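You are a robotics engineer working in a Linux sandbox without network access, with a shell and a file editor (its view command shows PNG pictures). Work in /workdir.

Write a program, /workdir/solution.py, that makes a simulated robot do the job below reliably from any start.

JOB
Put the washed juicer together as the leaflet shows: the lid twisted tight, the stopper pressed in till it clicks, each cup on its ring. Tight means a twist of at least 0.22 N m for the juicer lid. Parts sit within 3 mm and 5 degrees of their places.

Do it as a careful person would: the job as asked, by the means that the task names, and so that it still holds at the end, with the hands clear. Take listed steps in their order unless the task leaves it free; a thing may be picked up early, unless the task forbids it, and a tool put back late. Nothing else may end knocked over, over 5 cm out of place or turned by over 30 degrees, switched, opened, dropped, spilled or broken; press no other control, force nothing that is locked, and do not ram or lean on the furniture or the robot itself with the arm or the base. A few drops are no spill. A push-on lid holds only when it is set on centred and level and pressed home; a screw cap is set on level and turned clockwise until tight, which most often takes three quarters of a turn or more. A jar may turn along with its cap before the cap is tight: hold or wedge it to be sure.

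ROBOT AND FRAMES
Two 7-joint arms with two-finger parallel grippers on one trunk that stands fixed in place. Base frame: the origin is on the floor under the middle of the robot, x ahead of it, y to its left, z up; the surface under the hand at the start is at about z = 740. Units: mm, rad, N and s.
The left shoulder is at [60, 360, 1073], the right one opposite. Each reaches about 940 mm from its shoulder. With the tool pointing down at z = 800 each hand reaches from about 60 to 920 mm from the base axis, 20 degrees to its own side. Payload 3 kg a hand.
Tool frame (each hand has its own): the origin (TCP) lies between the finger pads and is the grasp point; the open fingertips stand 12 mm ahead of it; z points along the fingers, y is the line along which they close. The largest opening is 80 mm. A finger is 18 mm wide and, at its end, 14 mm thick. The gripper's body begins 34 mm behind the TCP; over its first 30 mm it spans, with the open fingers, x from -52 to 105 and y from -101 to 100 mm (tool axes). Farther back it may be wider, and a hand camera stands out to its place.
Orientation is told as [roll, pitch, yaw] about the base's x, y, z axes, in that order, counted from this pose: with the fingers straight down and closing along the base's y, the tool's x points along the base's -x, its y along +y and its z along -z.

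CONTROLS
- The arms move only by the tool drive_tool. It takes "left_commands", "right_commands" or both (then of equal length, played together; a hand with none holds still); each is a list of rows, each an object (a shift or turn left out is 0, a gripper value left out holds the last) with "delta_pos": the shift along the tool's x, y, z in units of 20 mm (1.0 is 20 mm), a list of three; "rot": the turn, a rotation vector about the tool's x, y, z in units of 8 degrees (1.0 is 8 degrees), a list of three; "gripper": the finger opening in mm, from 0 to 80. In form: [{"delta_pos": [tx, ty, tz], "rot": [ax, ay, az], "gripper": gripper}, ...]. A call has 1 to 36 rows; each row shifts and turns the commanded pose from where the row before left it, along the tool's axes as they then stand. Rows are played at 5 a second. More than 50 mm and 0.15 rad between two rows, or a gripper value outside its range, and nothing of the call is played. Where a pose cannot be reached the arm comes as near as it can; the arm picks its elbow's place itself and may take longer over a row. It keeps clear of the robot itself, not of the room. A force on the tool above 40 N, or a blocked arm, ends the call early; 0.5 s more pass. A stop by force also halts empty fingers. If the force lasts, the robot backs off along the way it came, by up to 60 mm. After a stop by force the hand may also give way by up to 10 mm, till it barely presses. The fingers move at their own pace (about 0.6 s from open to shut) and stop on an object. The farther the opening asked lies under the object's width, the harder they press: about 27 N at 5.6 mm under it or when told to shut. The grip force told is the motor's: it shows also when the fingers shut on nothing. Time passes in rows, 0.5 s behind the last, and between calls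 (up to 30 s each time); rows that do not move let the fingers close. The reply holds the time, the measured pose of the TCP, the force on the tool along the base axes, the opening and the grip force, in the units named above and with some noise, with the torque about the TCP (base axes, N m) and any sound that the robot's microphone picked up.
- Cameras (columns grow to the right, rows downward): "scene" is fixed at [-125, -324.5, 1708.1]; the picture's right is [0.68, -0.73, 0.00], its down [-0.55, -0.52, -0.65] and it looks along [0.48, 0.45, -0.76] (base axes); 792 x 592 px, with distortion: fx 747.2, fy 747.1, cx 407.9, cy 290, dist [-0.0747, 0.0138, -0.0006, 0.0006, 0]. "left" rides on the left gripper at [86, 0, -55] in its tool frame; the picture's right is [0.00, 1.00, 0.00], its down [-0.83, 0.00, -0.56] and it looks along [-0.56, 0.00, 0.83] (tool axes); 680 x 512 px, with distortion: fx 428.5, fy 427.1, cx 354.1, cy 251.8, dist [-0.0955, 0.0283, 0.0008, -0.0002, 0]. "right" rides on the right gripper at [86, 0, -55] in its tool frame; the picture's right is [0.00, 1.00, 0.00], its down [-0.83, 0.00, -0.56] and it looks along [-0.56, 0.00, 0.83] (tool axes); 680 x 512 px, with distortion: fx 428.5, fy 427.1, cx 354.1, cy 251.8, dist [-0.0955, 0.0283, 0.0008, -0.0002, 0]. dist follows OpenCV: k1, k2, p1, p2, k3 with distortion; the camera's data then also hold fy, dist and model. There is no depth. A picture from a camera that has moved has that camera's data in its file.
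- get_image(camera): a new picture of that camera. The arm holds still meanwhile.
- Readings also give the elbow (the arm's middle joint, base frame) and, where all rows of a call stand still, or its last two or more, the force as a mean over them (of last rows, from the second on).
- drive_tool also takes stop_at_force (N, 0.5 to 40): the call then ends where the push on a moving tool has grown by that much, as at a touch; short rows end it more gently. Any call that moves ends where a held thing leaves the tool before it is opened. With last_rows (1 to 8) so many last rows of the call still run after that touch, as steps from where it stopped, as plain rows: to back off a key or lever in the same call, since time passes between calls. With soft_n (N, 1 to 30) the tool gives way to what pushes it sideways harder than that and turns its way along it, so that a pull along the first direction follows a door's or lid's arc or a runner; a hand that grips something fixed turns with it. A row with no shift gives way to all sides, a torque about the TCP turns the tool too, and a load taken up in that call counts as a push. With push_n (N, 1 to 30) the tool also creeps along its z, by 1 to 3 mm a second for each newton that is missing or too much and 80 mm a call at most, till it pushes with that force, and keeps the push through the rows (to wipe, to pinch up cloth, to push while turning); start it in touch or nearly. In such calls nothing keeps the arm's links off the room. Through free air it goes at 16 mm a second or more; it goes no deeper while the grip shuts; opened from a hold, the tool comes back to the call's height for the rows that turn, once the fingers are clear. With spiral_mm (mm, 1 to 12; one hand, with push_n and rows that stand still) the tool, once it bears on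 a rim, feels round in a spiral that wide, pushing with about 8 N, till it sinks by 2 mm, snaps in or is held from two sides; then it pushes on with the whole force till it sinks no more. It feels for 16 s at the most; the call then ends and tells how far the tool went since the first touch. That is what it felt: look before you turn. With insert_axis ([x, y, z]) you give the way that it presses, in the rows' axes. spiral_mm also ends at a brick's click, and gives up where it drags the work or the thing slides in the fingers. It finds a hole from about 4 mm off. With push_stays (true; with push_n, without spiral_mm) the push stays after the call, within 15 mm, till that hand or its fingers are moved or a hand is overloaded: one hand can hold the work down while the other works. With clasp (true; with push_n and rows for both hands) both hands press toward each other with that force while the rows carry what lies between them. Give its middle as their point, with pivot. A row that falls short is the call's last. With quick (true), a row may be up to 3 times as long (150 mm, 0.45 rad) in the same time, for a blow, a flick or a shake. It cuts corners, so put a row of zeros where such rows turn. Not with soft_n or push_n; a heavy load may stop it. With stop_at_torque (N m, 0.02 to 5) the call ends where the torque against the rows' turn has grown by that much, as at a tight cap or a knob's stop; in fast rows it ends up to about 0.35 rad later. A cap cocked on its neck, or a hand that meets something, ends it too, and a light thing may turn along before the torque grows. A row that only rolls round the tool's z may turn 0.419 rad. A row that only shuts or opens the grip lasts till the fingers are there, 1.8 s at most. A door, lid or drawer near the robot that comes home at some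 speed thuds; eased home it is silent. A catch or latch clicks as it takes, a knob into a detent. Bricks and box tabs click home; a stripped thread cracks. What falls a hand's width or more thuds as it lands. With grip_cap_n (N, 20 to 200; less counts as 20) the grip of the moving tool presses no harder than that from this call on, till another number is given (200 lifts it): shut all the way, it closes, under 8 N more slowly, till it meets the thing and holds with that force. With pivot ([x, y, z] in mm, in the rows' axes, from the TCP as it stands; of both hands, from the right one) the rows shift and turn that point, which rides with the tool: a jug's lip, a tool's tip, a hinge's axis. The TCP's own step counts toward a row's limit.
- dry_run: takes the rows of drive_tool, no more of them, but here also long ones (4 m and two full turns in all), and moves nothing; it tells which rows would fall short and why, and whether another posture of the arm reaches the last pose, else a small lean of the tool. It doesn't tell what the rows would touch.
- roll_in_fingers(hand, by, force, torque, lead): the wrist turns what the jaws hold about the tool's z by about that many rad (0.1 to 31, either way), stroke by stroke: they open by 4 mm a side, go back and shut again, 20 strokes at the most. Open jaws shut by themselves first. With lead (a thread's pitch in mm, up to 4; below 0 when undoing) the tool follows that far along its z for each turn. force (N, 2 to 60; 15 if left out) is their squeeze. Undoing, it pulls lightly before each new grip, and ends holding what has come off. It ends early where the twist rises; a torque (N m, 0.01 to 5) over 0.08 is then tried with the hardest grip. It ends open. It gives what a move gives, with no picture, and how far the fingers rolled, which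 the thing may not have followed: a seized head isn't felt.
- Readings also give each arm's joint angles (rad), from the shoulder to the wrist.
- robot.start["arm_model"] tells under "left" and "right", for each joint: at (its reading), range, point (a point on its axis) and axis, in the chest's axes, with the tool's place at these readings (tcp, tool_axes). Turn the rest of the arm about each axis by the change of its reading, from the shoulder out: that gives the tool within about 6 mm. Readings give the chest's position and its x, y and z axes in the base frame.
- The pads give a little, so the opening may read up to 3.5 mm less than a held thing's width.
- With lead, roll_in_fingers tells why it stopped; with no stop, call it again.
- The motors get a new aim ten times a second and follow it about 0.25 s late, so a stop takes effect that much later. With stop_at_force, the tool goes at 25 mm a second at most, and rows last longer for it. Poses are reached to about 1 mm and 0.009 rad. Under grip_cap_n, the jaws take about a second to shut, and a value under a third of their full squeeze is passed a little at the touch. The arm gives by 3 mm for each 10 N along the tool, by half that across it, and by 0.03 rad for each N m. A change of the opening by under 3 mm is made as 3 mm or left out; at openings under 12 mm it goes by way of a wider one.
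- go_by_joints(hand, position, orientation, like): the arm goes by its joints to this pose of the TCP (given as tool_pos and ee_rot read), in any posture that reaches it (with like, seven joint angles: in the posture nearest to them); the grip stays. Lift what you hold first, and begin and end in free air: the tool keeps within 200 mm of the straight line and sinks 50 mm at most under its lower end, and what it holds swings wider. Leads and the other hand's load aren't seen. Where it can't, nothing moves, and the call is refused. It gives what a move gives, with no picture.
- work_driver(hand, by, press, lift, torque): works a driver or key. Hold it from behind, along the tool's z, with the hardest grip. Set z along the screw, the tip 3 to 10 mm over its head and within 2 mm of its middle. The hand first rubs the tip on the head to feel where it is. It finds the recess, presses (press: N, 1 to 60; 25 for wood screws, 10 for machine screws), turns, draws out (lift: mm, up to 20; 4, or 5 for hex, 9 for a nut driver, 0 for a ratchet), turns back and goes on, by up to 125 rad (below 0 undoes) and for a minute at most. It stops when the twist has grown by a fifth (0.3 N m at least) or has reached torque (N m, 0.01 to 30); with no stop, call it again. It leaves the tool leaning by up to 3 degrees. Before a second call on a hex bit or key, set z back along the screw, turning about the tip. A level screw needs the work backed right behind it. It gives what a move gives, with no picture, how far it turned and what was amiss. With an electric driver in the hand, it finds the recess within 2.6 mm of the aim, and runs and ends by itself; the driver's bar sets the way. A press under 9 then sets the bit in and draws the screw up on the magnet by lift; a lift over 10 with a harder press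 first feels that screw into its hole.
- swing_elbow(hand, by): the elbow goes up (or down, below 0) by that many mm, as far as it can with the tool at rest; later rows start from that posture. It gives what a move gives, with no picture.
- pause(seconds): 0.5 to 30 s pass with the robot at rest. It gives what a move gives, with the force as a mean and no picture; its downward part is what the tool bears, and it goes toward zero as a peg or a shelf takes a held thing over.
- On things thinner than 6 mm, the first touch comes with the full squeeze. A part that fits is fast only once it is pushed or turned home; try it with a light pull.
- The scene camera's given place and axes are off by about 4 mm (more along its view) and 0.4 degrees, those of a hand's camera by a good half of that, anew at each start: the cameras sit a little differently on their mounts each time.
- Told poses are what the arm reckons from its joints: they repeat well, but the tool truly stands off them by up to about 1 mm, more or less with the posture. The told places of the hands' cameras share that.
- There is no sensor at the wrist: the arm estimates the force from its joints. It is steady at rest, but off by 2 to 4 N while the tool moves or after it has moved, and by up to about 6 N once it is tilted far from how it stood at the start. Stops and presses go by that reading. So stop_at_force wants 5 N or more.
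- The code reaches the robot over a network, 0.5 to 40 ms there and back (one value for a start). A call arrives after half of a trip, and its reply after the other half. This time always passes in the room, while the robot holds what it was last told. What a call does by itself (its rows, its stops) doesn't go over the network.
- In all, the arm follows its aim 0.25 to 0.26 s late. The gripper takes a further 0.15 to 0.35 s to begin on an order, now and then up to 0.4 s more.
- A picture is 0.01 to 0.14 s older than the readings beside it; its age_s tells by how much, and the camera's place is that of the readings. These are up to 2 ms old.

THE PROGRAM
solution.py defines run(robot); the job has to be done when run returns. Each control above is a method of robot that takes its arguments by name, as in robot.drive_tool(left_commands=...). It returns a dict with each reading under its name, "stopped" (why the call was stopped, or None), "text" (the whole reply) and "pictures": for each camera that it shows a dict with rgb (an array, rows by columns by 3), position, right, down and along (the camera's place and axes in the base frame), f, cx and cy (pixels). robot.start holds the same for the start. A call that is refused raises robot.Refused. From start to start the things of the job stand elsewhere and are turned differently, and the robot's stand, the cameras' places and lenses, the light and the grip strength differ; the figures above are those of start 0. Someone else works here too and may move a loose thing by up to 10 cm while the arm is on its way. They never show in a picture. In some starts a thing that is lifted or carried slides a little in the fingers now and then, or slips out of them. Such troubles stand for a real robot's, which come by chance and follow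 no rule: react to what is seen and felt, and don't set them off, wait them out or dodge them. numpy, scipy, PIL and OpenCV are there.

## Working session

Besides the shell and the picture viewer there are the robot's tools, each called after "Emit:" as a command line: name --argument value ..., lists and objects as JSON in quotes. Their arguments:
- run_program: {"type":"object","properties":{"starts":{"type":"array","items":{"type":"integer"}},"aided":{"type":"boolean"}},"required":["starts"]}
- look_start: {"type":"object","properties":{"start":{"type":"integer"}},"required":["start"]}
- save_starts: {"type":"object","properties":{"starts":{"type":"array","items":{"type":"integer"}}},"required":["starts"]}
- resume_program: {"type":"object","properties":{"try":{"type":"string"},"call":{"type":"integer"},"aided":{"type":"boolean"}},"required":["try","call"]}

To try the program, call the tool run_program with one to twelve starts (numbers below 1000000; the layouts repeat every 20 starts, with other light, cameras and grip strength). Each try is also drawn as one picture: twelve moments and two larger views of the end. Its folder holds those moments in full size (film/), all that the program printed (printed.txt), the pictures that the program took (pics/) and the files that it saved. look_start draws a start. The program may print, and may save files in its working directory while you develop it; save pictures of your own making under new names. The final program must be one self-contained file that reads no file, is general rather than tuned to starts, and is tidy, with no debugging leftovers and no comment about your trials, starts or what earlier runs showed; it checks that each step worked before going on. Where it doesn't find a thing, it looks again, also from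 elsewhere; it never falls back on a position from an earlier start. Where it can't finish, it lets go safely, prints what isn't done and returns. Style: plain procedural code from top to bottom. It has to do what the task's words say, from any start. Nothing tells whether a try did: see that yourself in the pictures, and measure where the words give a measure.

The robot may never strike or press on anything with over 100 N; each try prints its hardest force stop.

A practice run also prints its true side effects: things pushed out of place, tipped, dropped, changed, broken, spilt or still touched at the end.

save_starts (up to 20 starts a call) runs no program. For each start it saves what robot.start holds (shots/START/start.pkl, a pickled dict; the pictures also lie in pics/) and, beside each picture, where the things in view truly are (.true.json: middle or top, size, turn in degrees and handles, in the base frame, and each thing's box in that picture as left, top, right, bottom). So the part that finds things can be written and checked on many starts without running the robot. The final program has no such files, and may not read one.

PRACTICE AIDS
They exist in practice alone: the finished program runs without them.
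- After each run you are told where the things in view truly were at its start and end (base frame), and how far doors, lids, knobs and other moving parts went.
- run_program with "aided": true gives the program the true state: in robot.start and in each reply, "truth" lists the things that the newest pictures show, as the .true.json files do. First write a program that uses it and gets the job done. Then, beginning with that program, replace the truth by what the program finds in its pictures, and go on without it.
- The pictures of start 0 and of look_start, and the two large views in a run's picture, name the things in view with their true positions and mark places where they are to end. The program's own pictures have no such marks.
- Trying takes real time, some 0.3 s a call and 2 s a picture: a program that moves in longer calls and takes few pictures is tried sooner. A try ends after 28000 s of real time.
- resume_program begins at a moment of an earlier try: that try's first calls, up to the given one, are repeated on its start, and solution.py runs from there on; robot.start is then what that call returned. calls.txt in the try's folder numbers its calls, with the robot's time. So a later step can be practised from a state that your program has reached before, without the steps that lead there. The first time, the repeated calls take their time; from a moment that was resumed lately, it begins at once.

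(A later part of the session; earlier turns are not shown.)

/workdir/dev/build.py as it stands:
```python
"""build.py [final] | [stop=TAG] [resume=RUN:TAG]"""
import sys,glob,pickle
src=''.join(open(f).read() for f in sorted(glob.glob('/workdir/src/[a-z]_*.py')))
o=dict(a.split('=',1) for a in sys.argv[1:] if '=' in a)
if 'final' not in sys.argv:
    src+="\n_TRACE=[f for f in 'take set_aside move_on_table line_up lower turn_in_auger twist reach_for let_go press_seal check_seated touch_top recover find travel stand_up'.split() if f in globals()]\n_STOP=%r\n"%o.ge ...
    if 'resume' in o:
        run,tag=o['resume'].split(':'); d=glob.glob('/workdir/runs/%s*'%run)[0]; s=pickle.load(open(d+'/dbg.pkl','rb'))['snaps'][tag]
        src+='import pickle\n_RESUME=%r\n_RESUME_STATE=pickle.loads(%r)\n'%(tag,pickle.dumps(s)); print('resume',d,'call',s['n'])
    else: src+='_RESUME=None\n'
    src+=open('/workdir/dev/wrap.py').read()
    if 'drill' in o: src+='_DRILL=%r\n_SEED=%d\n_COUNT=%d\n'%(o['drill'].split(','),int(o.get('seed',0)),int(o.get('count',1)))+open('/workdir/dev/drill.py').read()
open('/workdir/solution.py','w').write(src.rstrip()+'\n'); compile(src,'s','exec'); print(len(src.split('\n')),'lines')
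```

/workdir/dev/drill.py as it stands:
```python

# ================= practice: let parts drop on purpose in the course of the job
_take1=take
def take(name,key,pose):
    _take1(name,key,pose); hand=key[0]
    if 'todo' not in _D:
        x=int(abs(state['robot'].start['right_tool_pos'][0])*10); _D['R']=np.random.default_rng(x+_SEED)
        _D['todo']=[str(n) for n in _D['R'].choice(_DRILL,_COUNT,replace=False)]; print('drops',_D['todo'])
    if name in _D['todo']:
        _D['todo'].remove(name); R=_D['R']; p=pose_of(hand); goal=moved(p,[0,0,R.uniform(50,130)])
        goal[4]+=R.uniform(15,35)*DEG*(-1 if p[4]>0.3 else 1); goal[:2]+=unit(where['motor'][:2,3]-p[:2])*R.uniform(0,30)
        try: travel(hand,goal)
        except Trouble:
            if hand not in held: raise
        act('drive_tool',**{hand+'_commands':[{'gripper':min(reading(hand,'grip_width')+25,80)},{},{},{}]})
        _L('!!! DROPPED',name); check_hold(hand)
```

```bash
cd /workdir && python dev/build.py && wc -l solution.py && cat dev/wrap.py | head -120
```

```text
1826 lines
1825 solution.py


# ================= development wrapper
import pickle as _pk, copy as _cp, time as _tm, traceback as _tb
_FULL={'motor':'juicer motor','leaflet':'juicer leaflet','block':'stopper block','hopper':'feed hopper','bowl':'juicer bowl','seal':'shaft seal','gate':'pulp gate','stopper':'spout stopper','auger':'juicer auger','cage':'sweeper cage','strainer':'juice strainer','lid':'juicer lid','pulp cup':'pulp cup','pusher':'food pusher','juice cup':'juice cup'}
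_D=dict(T={},n=0,looks=[],log=open('log.txt','w'),snaps={})
def _L(*a): print('%4d %6.1f'%(_D['n'],state['readings'].get('time',0)),*a,file=_D['log'],flush=True)
def _snap(): return _cp.deepcopy(dict(where=where,held=held,mount=mount,state={k:v for k,v in state.items() if k not in('robot','readings')}))
def _act(control,**k):
    _D['n']+=1
    r=_act0(control,**k)
    for t in r.get('truth') or []: _D['T'][t['name']]=dict(t,n=_D['n'])
    if control=='get_image':
        h=k['camera']; p=r['pictures'][h]
        _D['looks'].append(dict(n=_D['n'],hand=h,pose=pose_of(h),opening=reading(h,'grip_width'),pic={a:b for a,b in p.items() if a!='rgb'},truth=r.get('truth'),other=pose_of(OTHER[h]),**_snap()))
    else:
        ex=' | '.join(l for l in r['text'].split('\n') if not l.startswith(('time','left_','right_','chest','left joints','right joints','truth')))
        for h in HANDS:
            if h+'_commands' in k or k.get('hand')==h:
                p=pose_of(h); _L('     .',h[0],len(k.get(h+'_commands',[])),p[:3].round(1).tolist(),(p[3:]/DEG).round(1).tolist(),'F',r[h+'_ft_force'],'Tz',r[h+'_wrist_torque'][2],'w',r[h+'_grip_width'],r[h+'_finger_force'],'el',round(np.linalg.norm(r[h+'_elbow']-posture(h,p)[2])),'ey',round(r[h+'_elbow'][1]),'q13',np.round(r[h+'_joint angles'][0:3:2],2).tolist(),'J' if control=='go_by_joints' else '',ex[:150])
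    return r
_act0=act; act=_act
def in_reach(hand,poses):
    _D['n']+=1; rows=[row for row in rows_through(hand, poses, 150, 0.5) if row]; t=state['robot'].dry_run(**{hand+'_commands':rows[:36]})['text']
    if 'fall short' in t: _L('   dry run refused',hand,poses[-1].round(1).tolist(),t[:200].replace('\n',' '))
    return 'fall short' not in t
def _true(name,place):
    t=_D['T'].get(_FULL.get(name))
    if not t or place is None: return ''
    c=carry(place,np.array([-2.7,-3.3,0] if name=='bowl' else [0,0,0.])+SHAPES[name]['height']/2*UP); per=SHAPES[name]['period']
    return 'ERR %s yaw %.1f truetilt %s age %d'%((c-t['centre']).round(1).tolist(),wrap(yaw_of(place)-t['yaw']*DEG,per)/DEG if per else 0,t['tilt'],_D['n']-t['n'])
_best_fit0=best_fit
def best_fit(view,name,place,spreads,pivot=None):
    r=_best_fit0(view,name,place,spreads,pivot)
    _L('   fit',name,'q %.2f'%r[0],'moved',(r[1]-place)[:3,3].round(1).tolist(),'yaw %.1f'%(wrap(yaw_of(r[1])-yaw_of(place))/DEG),'tilt %.1f'%(tilt_of(r[1])/DEG),_true(name,r[1]))
    return r
_search0=search
def search(views,name,*a):
    r=_search0(views,name,*a); _L('   search',name,'q %.2f'%r[0],None if r[1] is None else r[1][:2,3].round(1).tolist(),_true(name,r[1])); return r
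_search_fallen0=search_fallen
def search_fallen(views,name,spots):
    t=_tm.process_time(); r=_search_fallen0(views,name,spots); _L('   fallen',name,'q %.2f'%r[0],None if r[1] is None else 'tilt %.0f'%(tilt_of(r[1])/DEG),_true(name,r[1]),'spots',[s[:2].round().tolist() for s in spots],'cpu %.0f'%(_tm.process_time()-t)); return r
def _trace(fn):
    f=globals()[fn]
    def g(*a,**k):
        _L(fn,*[x for x in a if isinstance(x,(str,tuple))])
        try: return f(*a,**k)
        except Trouble as e:
            if not hasattr(e,'told'):
                e.told=1; _L('!!!',fn,e); _D.setdefault('msgs',[]).append(str(e))
                if 'to be seen' in str(e) and _D['msgs'].count(str(e))>1: print('Trouble twice:',e); raise SystemExit
            raise
    g.__name__=fn; globals()[fn]=g
for _f in _TRACE: _trace(_f)
_persist0=persist
def _save(): _pk.dump(dict(looks=_D['looks'],snaps=_D['snaps']),open('dbg.pkl','wb'))
def persist(step,*a):
    tag=' '.join([step.__name__,*a])
    if _D.get('skip'):
        if tag!=_D['skip']: return True
        _D['skip']=None; s=_RESUME_STATE; where.update(s['where']); held.update(s['held']); mount.update(s['mount']); state.update(s['state']); state.setdefault('blocked',[])
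        if 'left_tool_pos' not in state['readings']: act('pause',seconds=0.5)
    if tag==_STOP: raise SystemExit
    _D['snaps'][tag]=dict(_snap(),n=_D['n']); _L('=====',tag,'cpu %.0f'%_tm.process_time())
    r=_persist0(step,*a); _save(); return r
_run0=run
def run(robot):
    _D['skip']=_RESUME; _D['n']=_RESUME_STATE['n'] if _RESUME else 0
    try: _run0(robot)
    except SystemExit: print('stopped at',_STOP)
    except Exception: print(_tb.format_exc()[-900:])
    finally: _save()
    print('calls',_D['n'],'looks',len(_D['looks']),'cpu %.0f'%_tm.process_time())
```

Emit:
run_program --starts '[107,112,105,110,103,106]' --aided true

```text
start 107: the program ran to its end; ended at 819 s after 659 calls; force stops 0; side effects: none; picture: runs/033_start107/film.png
truly, at the start (base frame, mm): juicer motor middle [512.0, 45.0, 803.0], turned -92.0 degrees; juicer bowl middle [597.0, 325.0, 765.0], turned -112.0 degrees; shaft seal middle [334.0, -54.0, 746.0], turned -166.0 degrees; sweeper cage middle [343.0, 191.0, 767.0], turned -141.0 degrees; juice strainer middle [447.0, 358.0, 772.0], turned 84.0 degrees; juicer auger middle [320.0, -417.0, 777.0], turned 59.0 degrees; feed hopper middle [616.0, -390.0, 762.0], turned 175.0 degrees; food pusher middle [464.0, -340.0, 784.0], turned -124.0 degrees; pulp gate middle [388.0, -14.0, 756.0], turned 179.0 degrees; juice cup middle [418.0, 493.0, 778.0], turned 52.0 degrees; pulp cup middle [426.0, -224.0, 778.0], turned -53.0 degrees; juicer lid middle [555.0, -222.0, 787.0], turned 88.0 degrees; spout stopper middle [624.0, 18.0, 752.0], turned 166.0 degrees; juicer leaflet middle [768.0, -74.0, 873.0], turned -92.0 degrees
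truly, at the end (base frame, mm): juicer motor middle [512.0, 45.0, 803.0], turned -92.0 degrees; juicer bowl middle [508.0, 48.0, 860.0], turned -94.0 degrees; sweeper cage middle [511.0, 44.0, 866.0], turned 172.0 degrees; juice strainer middle [511.0, 45.0, 871.0], turned 36.0 degrees; juicer auger middle [512.0, 44.0, 885.0], turned -28.0 degrees; feed hopper middle [511.0, 45.0, 980.0], turned -113.0 degrees; food pusher middle [511.0, 44.0, 971.0], turned -126.0 degrees; pulp gate middle [506.0, -37.0, 864.0], turned 87.0 degrees; juice cup middle [516.0, 144.0, 785.0], turned 148.0 degrees; pulp cup middle [508.0, -55.0, 785.0], turned -131.0 degrees; juicer lid middle [511.0, 45.0, 922.0], turned -94.0 degrees; spout stopper middle [517.0, 133.0, 865.0], turned 135.0 degrees
Trouble: the strainer is not where it was
Trouble: something is in the way of the juice cup
The juicer is put together.
calls 659 looks 100 cpu 130

start 112: the program ran to its end; ended at 950 s after 768 calls; force stops 0; side effects: none; picture: runs/033_start112/film.png
truly, at the start (base frame, mm): juicer motor middle [741.0, 106.0, 803.0], turned -90.0 degrees; juicer bowl middle [936.0, 383.0, 765.0], turned -88.0 degrees; shaft seal middle [492.0, -86.0, 746.0], turned -62.0 degrees; sweeper cage middle [547.0, 223.0, 767.0], turned -130.0 degrees; juice strainer middle [576.0, 469.0, 772.0], turned 89.0 degrees; juicer auger middle [650.0, -151.0, 777.0], turned 88.0 degrees; feed hopper middle [661.0, -402.0, 762.0], turned 139.0 degrees; food pusher middle [545.0, -158.0, 784.0], turned -3.0 degrees; pulp gate middle [569.0, -80.0, 756.0], turned -158.0 degrees; juice cup middle [613.0, 364.0, 778.0], turned -129.0 degrees; pulp cup middle [760.0, -289.0,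 778.0], turned -100.0 degrees; juicer lid middle [780.0, -169.0, 787.0], turned 79.0 degrees; spout stopper middle [595.0, -261.0, 752.0], turned 78.0 degrees; stopper block middle [585.0, 50.0, 749.0], turned -90.0 degrees; juicer leaflet middle [968.0, -26.0, 873.0], turned -93.0 degrees
truly, at the end (base frame, mm): juicer motor middle [741.0, 106.0, 803.0], turned -90.0 degrees; juicer bowl middle [737.0, 109.0, 860.0], turned -92.0 degrees; sweeper cage middle [741.0, 106.0, 866.0], turned -101.0 degrees; juice strainer middle [740.0, 106.0, 871.0], turned 13.0 degrees; juicer auger middle [741.0, 106.0, 885.0], turned 88.0 degrees; feed hopper middle [740.0, 106.0, 980.0], turned 153.0 degrees; food pusher middle [740.0, 106.0, 972.0], turned -3.0 degrees; pulp gate middle [737.0, 24.0, 864.0], turned 88.0 degrees; juice cup middle [742.0, 206.0, 785.0], turned 50.0 degrees; pulp cup middle [740.0, 6.0, 785.0], turned 80.0 degrees; juicer lid middle [741.0, 106.0, 922.0], turned -103.0 degrees; spout stopper middle [744.0, 195.0, 865.0], turned -12.0 degrees
Trouble: the seal is not in the left hand
The juicer is put together.
calls 768 looks 107 cpu 143

start 105: the program ran to its end; ended at 951 s after 764 calls; force stops 0; side effects: none; picture: runs/033_start105/film.png
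truly, at the start (base frame, mm): juicer motor middle [626.0, -21.0, 803.0], turned -90.0 degrees; juicer bowl middle [716.0, 300.0, 765.0], turned -112.0 degrees; shaft seal middle [411.0, 142.0, 746.0], turned 143.0 degrees; sweeper cage middle [558.0, 257.0, 767.0], turned 99.0 degrees; juice strainer middle [500.0, 452.0, 772.0], turned -91.0 degrees; juicer auger middle [406.0, -13.0, 777.0], turned -141.0 degrees; feed hopper middle [618.0, -442.0, 762.0], turned 71.0 degrees; food pusher middle [392.0, -216.0, 784.0], turned -176.0 degrees; pulp gate middle [725.0, -9.0, 756.0], turned 26.0 degrees; juice cup middle [430.0, 265.0, 778.0], turned -53.0 degrees; pulp cup middle [536.0, -318.0, 778.0], turned 12.0 degrees; juicer lid middle [663.0, -264.0, 787.0], turned 80.0 degrees; spout stopper middle [474.0, 134.0, 752.0], turned 65.0 degrees; stopper block middle [485.0, 0.0, 749.0], turned -90.0 degrees; juicer leaflet middle [886.0, -73.0, 873.0], turned -83.0 degrees
truly, at the end (base frame, mm): juicer motor middle [626.0, -21.0, 803.0], turned -90.0 degrees; juicer bowl middle [622.0, -18.0, 860.0], turned -90.0 degrees; sweeper cage middle [626.0, -20.0, 866.0], turned 130.0 degrees; juice strainer middle [626.0, -20.0, 871.0], turned -151.0 degrees; juicer auger middle [626.0, -21.0, 885.0], turned -145.0 degrees; feed hopper middle [625.0, -20.0, 980.0], turned 70.0 degrees; food pusher middle [625.0, -21.0, 972.0], turned -172.0 degrees; pulp gate middle [625.0, -103.0, 864.0], turned 90.0 degrees; juice cup middle [625.0, 78.0, 785.0], turned 99.0 degrees; pulp cup middle [625.0, -122.0, 785.0], turned -48.0 degrees; juicer lid middle [626.0, -20.0, 922.0], turned -100.0 degrees; spout stopper middle [626.0, 68.0, 865.0], turned 102.0 degrees
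Trouble: the seal is not in the right hand
Trouble: the seal is not in the right hand
Trouble: the juice cup is not in the left hand
The juicer is put together.
calls 764 looks 109 cpu 156

start 110: the program ran to its end; ended at 859 s after 706 calls; force stops 0; side effects: none; picture: runs/033_start110/film.png
truly, at the start (base frame, mm): juicer motor middle [530.0, 7.0, 803.0], turned -89.0 degrees; juicer bowl middle [573.0, 289.0, 765.0], turned -87.0 degrees; shaft seal middle [311.0, 32.0, 746.0], turned 117.0 degrees; sweeper cage middle [337.0, 246.0, 767.0], turned 93.0 degrees; juice strainer middle [342.0, 379.0, 772.0], turned 44.0 degrees; juicer auger middle [348.0, -95.0, 777.0], turned 61.0 degrees; feed hopper middle [369.0, -196.0, 762.0], turned 178.0 degrees; food pusher middle [496.0, -426.0, 784.0], turned 33.0 degrees; pulp gate middle [636.0, 5.0, 756.0], turned -37.0 degrees; juice cup middle [528.0, 468.0, 778.0], turned -78.0 degrees; pulp cup middle [387.0, -447.0, 778.0], turned -82.0 degrees; juicer lid middle [514.0, -278.0, 787.0], turned 153.0 degrees; spout stopper middle [347.0, 85.0, 752.0], turned -12.0 degrees; juicer leaflet middle [767.0, 20.0, 873.0], turned -91.0 degrees; stopper block middle [385.0, 0.0, 749.0], turned -90.0 degrees
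truly, at the end (base frame, mm): juicer motor middle [530.0, 7.0, 803.0], turned -89.0 degrees; juicer bowl middle [525.0, 10.0, 860.0], turned -88.0 degrees; sweeper cage middle [529.0, 7.0, 866.0], turned 47.0 degrees; juice strainer middle [528.0, 7.0, 871.0], turned -27.0 degrees; juicer auger middle [530.0, 7.0, 885.0], turned 36.0 degrees; feed hopper middle [528.0, 7.0, 980.0], turned -136.0 degrees; food pusher middle [528.0, 7.0, 972.0], turned 94.0 degrees; pulp gate middle [532.0, -75.0, 864.0], turned -88.0 degrees; juice cup middle [528.0, 106.0, 785.0], turned 43.0 degrees; pulp cup middle [532.0, -93.0, 785.0], turned 159.0 degrees; juicer lid middle [529.0, 7.0, 922.0], turned -25.0 degrees; spout stopper middle [526.0, 96.0, 865.0], turned 126.0 degrees
Trouble: the seal is not where it was
Trouble: the gate does not go on to its seat
The juicer is put together.
calls 706 looks 106 cpu 137

start 103: the program ran to its end; ended at 205 s after 146 calls; force stops 0; side effects: none; picture: runs/033_start103/film.png
truly, at the start (base frame, mm): juicer motor middle [518.0, 47.0, 803.0], turned -88.0 degrees; juicer bowl middle [594.0, 347.0, 765.0], turned -85.0 degrees; shaft seal middle [317.0, 69.0, 746.0], turned -78.0 degrees; sweeper cage middle [412.0, 297.0, 767.0], turned -90.0 degrees; juice strainer middle [455.0, 407.0, 772.0], turned 174.0 degrees; juicer auger middle [476.0, -349.0, 777.0], turned -97.0 degrees; feed hopper middle [642.0, -343.0, 762.0], turned -63.0 degrees; food pusher middle [480.0, -261.0, 784.0], turned 22.0 degrees; pulp gate middle [741.0, -212.0, 756.0], turned 28.0 degrees; juice cup middle [563.0, 513.0, 778.0], turned 70.0 degrees; pulp cup middle [606.0, -157.0, 778.0], turned -52.0 degrees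; juicer lid middle [333.0, -154.0, 787.0], turned 96.0 degrees; spout stopper middle [625.0, 106.0, 752.0], turned 138.0 degrees; juicer leaflet middle [806.0, 56.0, 873.0], turned -91.0 degrees
truly, at the end (base frame, mm): juicer motor middle [518.0, 47.0, 803.0], turned -88.0 degrees; juicer bowl middle [514.0, 50.0, 860.0], turned -88.0 degrees; shaft seal middle [517.0, 47.0, 844.0], turned -77.0 degrees; sweeper cage middle [412.0, 297.0, 767.0], turned -90.0 degrees; juice strainer middle [455.0, 407.0, 772.0], turned 174.0 degrees; juicer auger middle [476.0, -349.0, 777.0], turned -97.0 degrees; feed hopper middle [642.0, -343.0, 762.0], turned -63.0 degrees; food pusher middle [480.0, -261.0, 784.0], turned 22.0 degrees; pulp gate middle [741.0, -212.0, 756.0], turned 28.0 degrees; juice cup middle [563.0, 513.0, 778.0], turned 70.0 degrees; pulp cup middle [606.0, -157.0, 778.0], turned -52.0 degrees; juicer lid middle [333.0, -154.0, 787.0], turned 96.0 degrees; spout stopper middle [625.0, 106.0, 752.0], turned 138.0 degrees
Trouble: the seal does not sit right
Trouble: no hand can get at the seal
Trouble: no hand can get at the seal
Trouble: no hand can get at the seal
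Trouble: no hand can get at the seal
Trouble: no hand can get at the seal
Trouble: no hand can get at the seal
Trouble: no hand can get at the seal
Not done: seal, cage, strainer, auger, lid, gate, stopper, hopper, pusher, pulp cup, juice cup
calls 146 looks 29 cpu 108

start 106: the program ran to its end; ended at 770 s after 624 calls; force stops 0; side effects: none; picture: runs/033_start106/film.png
truly, at the start (base frame, mm): juicer motor middle [528.0, -15.0, 803.0], turned -89.0 degrees; juicer bowl middle [575.0, 343.0, 765.0], turned -94.0 degrees; shaft seal middle [311.0, 234.0, 746.0], turned -86.0 degrees; sweeper cage middle [348.0, 129.0, 767.0], turned 160.0 degrees; juice strainer middle [398.0, 384.0, 772.0], turned 111.0 degrees; juicer auger middle [387.0, -130.0, 777.0], turned 84.0 degrees; feed hopper middle [459.0, -422.0, 762.0], turned 94.0 degrees; food pusher middle [375.0, -230.0, 784.0], turned -73.0 degrees; pulp gate middle [630.0, -98.0, 756.0], turned -168.0 degrees; juice cup middle [608.0, 499.0, 778.0], turned -8.0 degrees; pulp cup middle [480.0, -236.0, 778.0], turned -57.0 degrees; juicer lid middle [598.0, -266.0, 787.0], turned 83.0 degrees; spout stopper middle [290.0, 2.0, 752.0], turned -96.0 degrees; juicer leaflet middle [772.0, 40.0, 873.0], turned -94.0 degrees
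truly, at the end (base frame, mm): juicer motor middle [528.0, -15.0, 803.0], turned -89.0 degrees; juicer bowl middle [523.0, -12.0, 860.0], turned -88.0 degrees; sweeper cage middle [528.0, -14.0, 866.0], turned 148.0 degrees; juice strainer middle [527.0, -14.0, 871.0], turned 39.0 degrees; juicer auger middle [528.0, -15.0, 885.0], turned 90.0 degrees; feed hopper middle [527.0, -14.0, 980.0], turned 157.0 degrees; food pusher middle [527.0, -14.0, 972.0], turned -73.0 degrees; pulp gate middle [530.0, -96.0, 864.0], turned -88.0 degrees; juice cup middle [527.0, 85.0, 785.0], turned 128.0 degrees; pulp cup middle [529.0, -115.0, 785.0], turned -132.0 degrees; juicer lid middle [527.0, -14.0, 922.0], turned -95.0 degrees; spout stopper middle [524.0, 74.0, 865.0], turned 59.0 degrees
The juicer is put together.
calls 624 looks 90 cpu 119
```

```bash
cd /workdir; ls -d runs/03[3-9]*; for r in runs/03[3-8]_start*; do echo "== $r"; grep -E '!!!|leant' $r/log.txt | cut -c1-200; grep -oE ' ey -?[0-9]+' $r/log.txt | awk '{print $2}' | sort -n | tail -1; done; cat dev/rv.py
```

```text
runs/033_start103
runs/033_start105
runs/033_start106
runs/033_start107
runs/033_start110
runs/033_start112
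== runs/033_start103
 138  180.5 !!! check_seated the seal does not sit right
 139  184.1 !!! move_on_table no hand can get at the seal
 140  188.3 !!! move_on_table no hand can get at the seal
 141  192.5 !!! move_on_table no hand can get at the seal
 142  196.5 !!! move_on_table no hand can get at the seal
 142  196.5 !!! move_on_table no hand can get at the seal
 142  196.5 !!! move_on_table no hand can get at the seal
 142  196.5 !!! move_on_table no hand can get at the seal
400
== runs/033_start105
 148  188.0 !!! travel the seal is not in the right hand
 193  241.0 !!! travel the seal is not in the right hand
 651  797.6 !!! travel the juice cup is not in the left hand
375
== runs/033_start106
400
== runs/033_start107
 160  201.0 !!! reach_for the strainer is not where it was
 611  754.9 !!! lower something is in the way of the juice cup
401
== runs/033_start110
 144  191.4 !!! reach_for the seal is not where it was
 454  551.7 !!! lower the gate does not go on to its seat
403
== runs/033_start112
 140  170.1 !!! take the seal is not in the left hand
449
"""views from a logged run"""
import vt
from vt import *
exec(''.join(open(f).read() for f in sorted(glob.glob('/workdir/src/[e-z]_*.py'))), vars(vt))
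from vt import *
_C={}
def rundir(r): return glob.glob('/workdir/runs/%s*'%r)[0]
def dbg(r):
    if r not in _C: _C[r]=pickle.load(open(rundir(r)+'/dbg.pkl','rb'))
    return _C[r]
def restore(L):
    import copy
    where.clear(); where.update(copy.deepcopy(L['where'])); held.clear(); held.update(copy.deepcopy(L['held'])); mount.clear(); mount.update(L['mount']); state.update(copy.deepcopy(L['state']))
def lv(r,n):
    Ls=dbg(r)['looks']; k=[i for i,L in enumerate(Ls) if L['n']==n][0]; L=Ls[k]; restore(L); h=L['hand']
    state['readings']={}
    for hh,p in ((h,L['pose']),(OTHER[h],L['other'])): state['readings'].update({hh+'_tool_pos':list(p[:3]),hh+'_ee_rot':list(p[3:]),hh+'_grip_width':L['opening']})
    fs=sorted(glob.glob(rundir(r)+'/pics/*.png'),key=lambda f:int(f.split('/')[-1].split('_')[0])); fs=fs[-len(Ls):]
    pic=dict(L['pic'],rgb=cv2.imread(fs[k])[:,:,::-1].copy())
    v=make_view(pic,h,tool_frame(L['pose']),L['opening']); v.update(pic=pic,truth=truths(L['truth'] or []),raw={t['name']:t for t in L['truth'] or []},name='%s:%d'%(r,n),n=n)
    return v
def show(v,name,size=460,place=None,**k):
    if place is None: place=v['tool']@held[v['hand']][1] if v['hand'] in held and held[v['hand']][0]==name else where[name]
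    return draw(v,[(name,place)],surroundings(name),size,**k)
def plain(v,size=620):
    im=(255*(undist(v)/255.)**0.75).astype(np.uint8)[::-1,::-1,::-1]; im=cv2.resize(im,None,fx=size/680,fy=size/680); cv2.putText(im,v['name'],(3,14),0,0.5,(0,255,255),1); return im
```

```bash
cd /workdir && r=$(ls -d runs/*_start103); grep -n '' $r/log.txt | tail -75 | cut -c1-220
```

```text
130: 104  139.3      . l 4 [510.1, 224.3, 1014.8] [-0.1, 0.1, -13.9] F [-0.2, -1.3, -0.4] Tz -0.03 w 16.3 0.0 el 17 ey 335 q13 [-0.03, 0.31]  
131: 105  140.7      . l 4 [480.4, 359.8, 1015.4] [-0.1, -0.1, -0.3] F [-0.5, -2.5, 0.1] Tz -0.23 w 16.3 0.0 el 16 ey 344 q13 [-0.15, 0.15]  
132: 106  142.0      . l 4 [481.2, 360.0, 1137.2] [0.1, 0.0, 0.2] F [-0.6, 0.0, -0.6] Tz -0.18 w 16.3 0.0 el 20 ey 340 q13 [-0.15, 0.13]  
133: 107  143.4      . l 4 [479.9, 360.0, 1260.4] [0.1, -0.1, 0.2] F [0.8, 0.1, 0.6] Tz -0.09 w 16.3 0.0 el 18 ey 342 q13 [-0.15, 0.12]  
134: 108  144.5      . r 1 [480.2, -360.2, 1259.3] [0.0, 0.1, 0.1] F [-2.8, -0.7, -1.3] Tz 0.11 w 54.1 0.0 el 12 ey -348 q13 [-0.1, 0.08]  
135: 108  144.5 travel right
136: 110  146.3      . r 6 [480.3, -359.6, 1033.4] [0.0, 0.1, 0.1] F [-3.3, -1.0, -0.4] Tz 0.12 w 54.1 0.0 el 10 ey -350 q13 [-0.09, 0.09]  
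137: 111  148.0      . r 6 [398.7, -145.8, 1032.8] [-0.1, 0.0, 0.0] F [-0.4, 0.2, 0.1] Tz 0.08 w 54.1 0.1 el 57 ey -337 q13 [0.15, 0.41]  
138: 112  149.8      . r 6 [316.3, 69.2, 1033.3] [-0.2, 0.1, 0.0] F [-3.3, 0.7, -2.8] Tz 0.1 w 54.1 0.0 el 29 ey -300 q13 [0.25, 0.76]  
139: 113  151.7      . r 6 [318.1, 69.4, 832.6] [0.3, -0.2, 0.1] F [-2.0, 1.6, -0.8] Tz 0.22 w 54.1 0.1 el 74 ey -252 q13 [0.36, 0.62]  
140: 114  151.7    fit seal q 0.80 moved [0.1, 0.2, -0.1] yaw 0.0 tilt 0.0 ERR [0.2, 0.3, -0.1] yaw 0.0 truetilt 0 age 0
141: 115  153.6      . r 2 [318.0, 69.6, 803.8] [0.3, -0.3, 0.1] F [-3.0, 1.3, -1.0] Tz 0.22 w 54.1 0.1 el 82 ey -239 q13 [0.42, 0.54]  
142: 116  156.1      . r 10 [316.9, 69.4, 757.5] [-0.2, 0.2, 0.1] F [-2.4, -0.3, 0.4] Tz 0.09 w 54.1 0.1 el 87 ey -215 q13 [0.51, 0.43]  
143: 117  156.1    fit seal q 0.76 moved [0.1, -0.1, 0.6] yaw 0.0 tilt 0.0 ERR [0.3, 0.2, 0.6] yaw 0.0 truetilt 0 age 0
144: 118  157.1      . r 1 [316.6, 69.3, 758.4] [-0.2, 0.3, -0.4] F [-1.9, 0.0, -0.1] Tz 0.12 w 54.1 0.1 el 87 ey -216 q13 [0.51, 0.43]  
145: 119  157.8      . r 1 [317.8, 68.9, 757.4] [0.3, -0.3, 0.1] F [-3.2, 0.9, 0.2] Tz 0.19 w 54.1 0.1 el 86 ey -215 q13 [0.52, 0.42]  
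146: 120  159.3      . r 3 [317.8, 68.9, 757.3] [0.3, -0.2, 0.1] F [-3.1, 0.8, -0.6] Tz 0.12 w 33.4 5.0 el 86 ey -215 q13 [0.52, 0.42]  
147: 121  160.5      . r 3 [316.5, 68.8, 788.2] [-0.1, 0.2, 0.1] F [-1.4, 0.8, -1.7] Tz -0.02 w 33.4 5.5 el 83 ey -231 q13 [0.46, 0.5]  
148: 121  160.5 travel right
149: 123  161.9      . r 4 [317.2, 69.5, 918.4] [0.0, 0.1, 0.1] F [-3.0, -1.7, -0.8] Tz 0.12 w 33.4 5.7 el 30 ey -279 q13 [0.25, 0.77]  
150: 124  163.9      . r 6 [518.8, 46.3, 918.3] [-0.3, 0.1, 1.8] F [-2.7, 0.5, -1.7] Tz 0.07 w 33.4 5.5 el 68 ey -282 q13 [0.16, 0.6]  
151: 124  163.9 line_up right seal
152: 125  163.9    fit seal q 0.43 moved [1.0, 0.2, 0.1] yaw 0.0 tilt 0.4 ERR [1.2, 0.6, 0.1] yaw 0.0 truetilt 1 age 0
153: 125  163.9    fit motor q 0.61 moved [-0.5, 0.5, 1.1] yaw 0.1 tilt 0.0 ERR [-0.2, 0.5, 1.1] yaw -0.1 truetilt 0 age 0
154: 125  163.9 lower right seal
155: 126  165.1      . r 1 [516.5, 47.3, 917.5] [0.2, 0.1, 1.8] F [-2.2, 0.2, -0.7] Tz 0.11 w 33.4 5.8 el 68 ey -282 q13 [0.16, 0.61]  
156: 127  165.8      . r 1 [517.3, 47.5, 917.7] [0.2, 0.1, 1.8] F [-2.9, 0.5, -1.7] Tz 0.08 w 33.4 6.1 el 69 ey -282 q13 [0.16, 0.61]  
157: 128  167.5      . r 6 [517.4, 46.5, 887.9] [0.2, 0.1, 1.8] F [-4.3, 0.3, -0.9] Tz 0.27 w 33.4 6.4 el 73 ey -277 q13 [0.18, 0.57]  
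158: 128  167.5 line_up right seal
159: 129  167.5    fit seal q 0.44 moved [0.3, -0.0, -0.2] yaw -0.0 tilt 0.3 ERR [1.1, 0.8, -0.5] yaw 0.0 truetilt 0 age 0
160: 129  167.5    fit motor q 0.60 moved [-0.2, -0.1, 1.1] yaw -0.0 tilt 0.0 ERR [-0.4, 0.4, 1.1] yaw -0.2 truetilt 0 age 0
161: 130  168.7      . r 1 [517.5, 47.6, 889.1] [0.2, 0.1, 1.8] F [-2.7, -0.6, -1.8] Tz 0.16 w 33.4 5.7 el 73 ey -277 q13 [0.18, 0.57]  
162: 131  169.5      . r 1 [516.8, 46.7, 889.1] [-0.3, 0.6, 1.8] F [-2.3, 0.1, -0.3] Tz 0.16 w 33.4 5.4 el 73 ey -277 q13 [0.18, 0.57]  
163: 132  170.8      . r 4 [517.6, 47.4, 880.1] [0.2, 0.1, 1.8] F [-1.7, 1.3, -1.1] Tz 0.19 w 33.4 5.7 el 74 ey -276 q13 [0.19, 0.56]  
164: 133  173.2      . r 7 [516.8, 47.3, 864.7] [-0.1, 0.6, 1.8] F [-1.4, 1.5, 0.3] Tz 0.25 w 35.2 17.7 el 76 ey -272 q13 [0.21, 0.55]  
165: 134  175.1      . r 6 [517.5, 47.1, 854.8] [-0.1, 0.5, 1.8] F [0.8, 0.8, -4.2] Tz 0.19 w 35.2 17.3 el 81 ey -273 q13 [0.19, 0.56]  stopped in row 6 (right hand): the force on the tool changed by as much as was asked
166: 135  176.3      . r 3 [517.6, 47.2, 854.5] [-0.1, 0.5, 1.8] F [-2.6, -0.9, -1.5] Tz 0.25 w 35.2 17.1 el 81 ey -272 q13 [0.2, 0.55]  stopped in row 3 (right hand): the force on the tool changed by as much as was aske
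167: 135  176.3 let_go right
168: 136  177.4      . r 1 [516.7, 47.4, 854.6] [-0.1, 0.4, 1.8] F [-2.2, 1.1, -0.7] Tz 0.16 w 40.2 0.1 el 80 ey -272 q13 [0.2, 0.55]  
169: 137  180.5      . r 5 [516.4, 46.8, 918.3] [-0.1, 0.4, 1.7] F [-2.3, 0.9, 0.6] Tz -0.03 w 40.2 0.1 el 70 ey -283 q13 [0.15, 0.61]  
170: 137  180.5 check_seated right seal
171: 138  180.5    fit motor q 0.62 moved [0.3, 0.0, 1.1] yaw -0.0 tilt 0.0 ERR [-0.1, 0.4, 1.1] yaw -0.2 truetilt 0 age 0
172: 138  180.5    fit seal q 0.73 moved [-1.7, -0.2, 2.8] yaw 0.1 tilt 6.0 ERR [-0.2, 0.3, 0.1] yaw 0.0 truetilt 7 age 0
173: 138  180.5 !!! check_seated the seal does not sit right
174: 138  180.5 recover
175: 139  184.1      . r 5 [516.0, 46.9, 978.1] [-0.1, 0.4, 1.8] F [-3.8, -0.1, -1.4] Tz 0.02 w 40.2 0.1 el 56 ey -289 q13 [0.12, 0.65]  
176: 139  184.1 move_on_table seal
177: 139  184.1 !!! move_on_table no hand can get at the seal
178: 139  184.1 recover
179: 140  188.3      . r 4 [516.0, 46.0, 1037.9] [-0.1, 0.4, 1.8] F [-4.0, -0.3, -1.6] Tz -0.03 w 40.2 0.0 el 44 ey -293 q13 [0.11, 0.67]  
180: 140  188.3 move_on_table seal
181: 140  188.3 !!! move_on_table no hand can get at the seal
182: 140  188.3 recover
183: 141  192.5      . r 5 [515.4, 47.0, 1098.1] [-0.1, 0.4, 1.7] F [-2.8, 1.6, -1.4] Tz 0.03 w 40.2 0.0 el 35 ey -295 q13 [0.1, 0.68]  
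184: 141  192.5 move_on_table seal
185: 141  192.5 !!! move_on_table no hand can get at the seal
186: 141  192.5 recover
187: 142  196.5      . r 5 [515.2, 46.0, 1158.1] [-0.1, 0.4, 1.8] F [-2.7, -0.9, -1.4] Tz 0.01 w 40.2 0.0 el 30 ey -295 q13 [0.11, 0.68]  
188: 142  196.5 move_on_table seal
189: 142  196.5 !!! move_on_table no hand can get at the seal
190: 142  196.5 recover
191: 142  196.5 move_on_table seal
192: 142  196.5 !!! move_on_table no hand can get at the seal
193: 142  196.5 recover
194: 142  196.5 move_on_table seal
195: 142  196.5 !!! move_on_table no hand can get at the seal
196: 142  196.5 recover
197: 142  196.5 move_on_table seal
198: 142  196.5 !!! move_on_table no hand can get at the seal
199: 142  196.5 ===== park left cpu 108
200: 142  196.5 ===== park right cpu 108
201: 142  196.5 travel right
202: 144  201.8      . r 6 [496.6, -156.7, 1156.7] [0.3, -0.2, 1.0] F [-4.1, 1.3, -0.9] Tz 0.12 w 40.2 0.1 el 44 ey -319 q13 [-0.12, 0.49]  
203: 145  203.6      . r 6 [479.3, -360.1, 1159.2] [0.0, 0.3, 0.1] F [-2.4, 1.3, -0.2] Tz 0.16 w 40.2 0.1 el 29 ey -331 q13 [-0.22, 0.19]  
204: 146  204.9      . r 3 [479.9, -359.6, 1259.6] [0.0, -0.1, -0.4] F [-4.9, -0.3, -0.9] Tz 0.13 w 40.2 0.0 el 30 ey -330 q13 [-0.25, 0.2]  
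```

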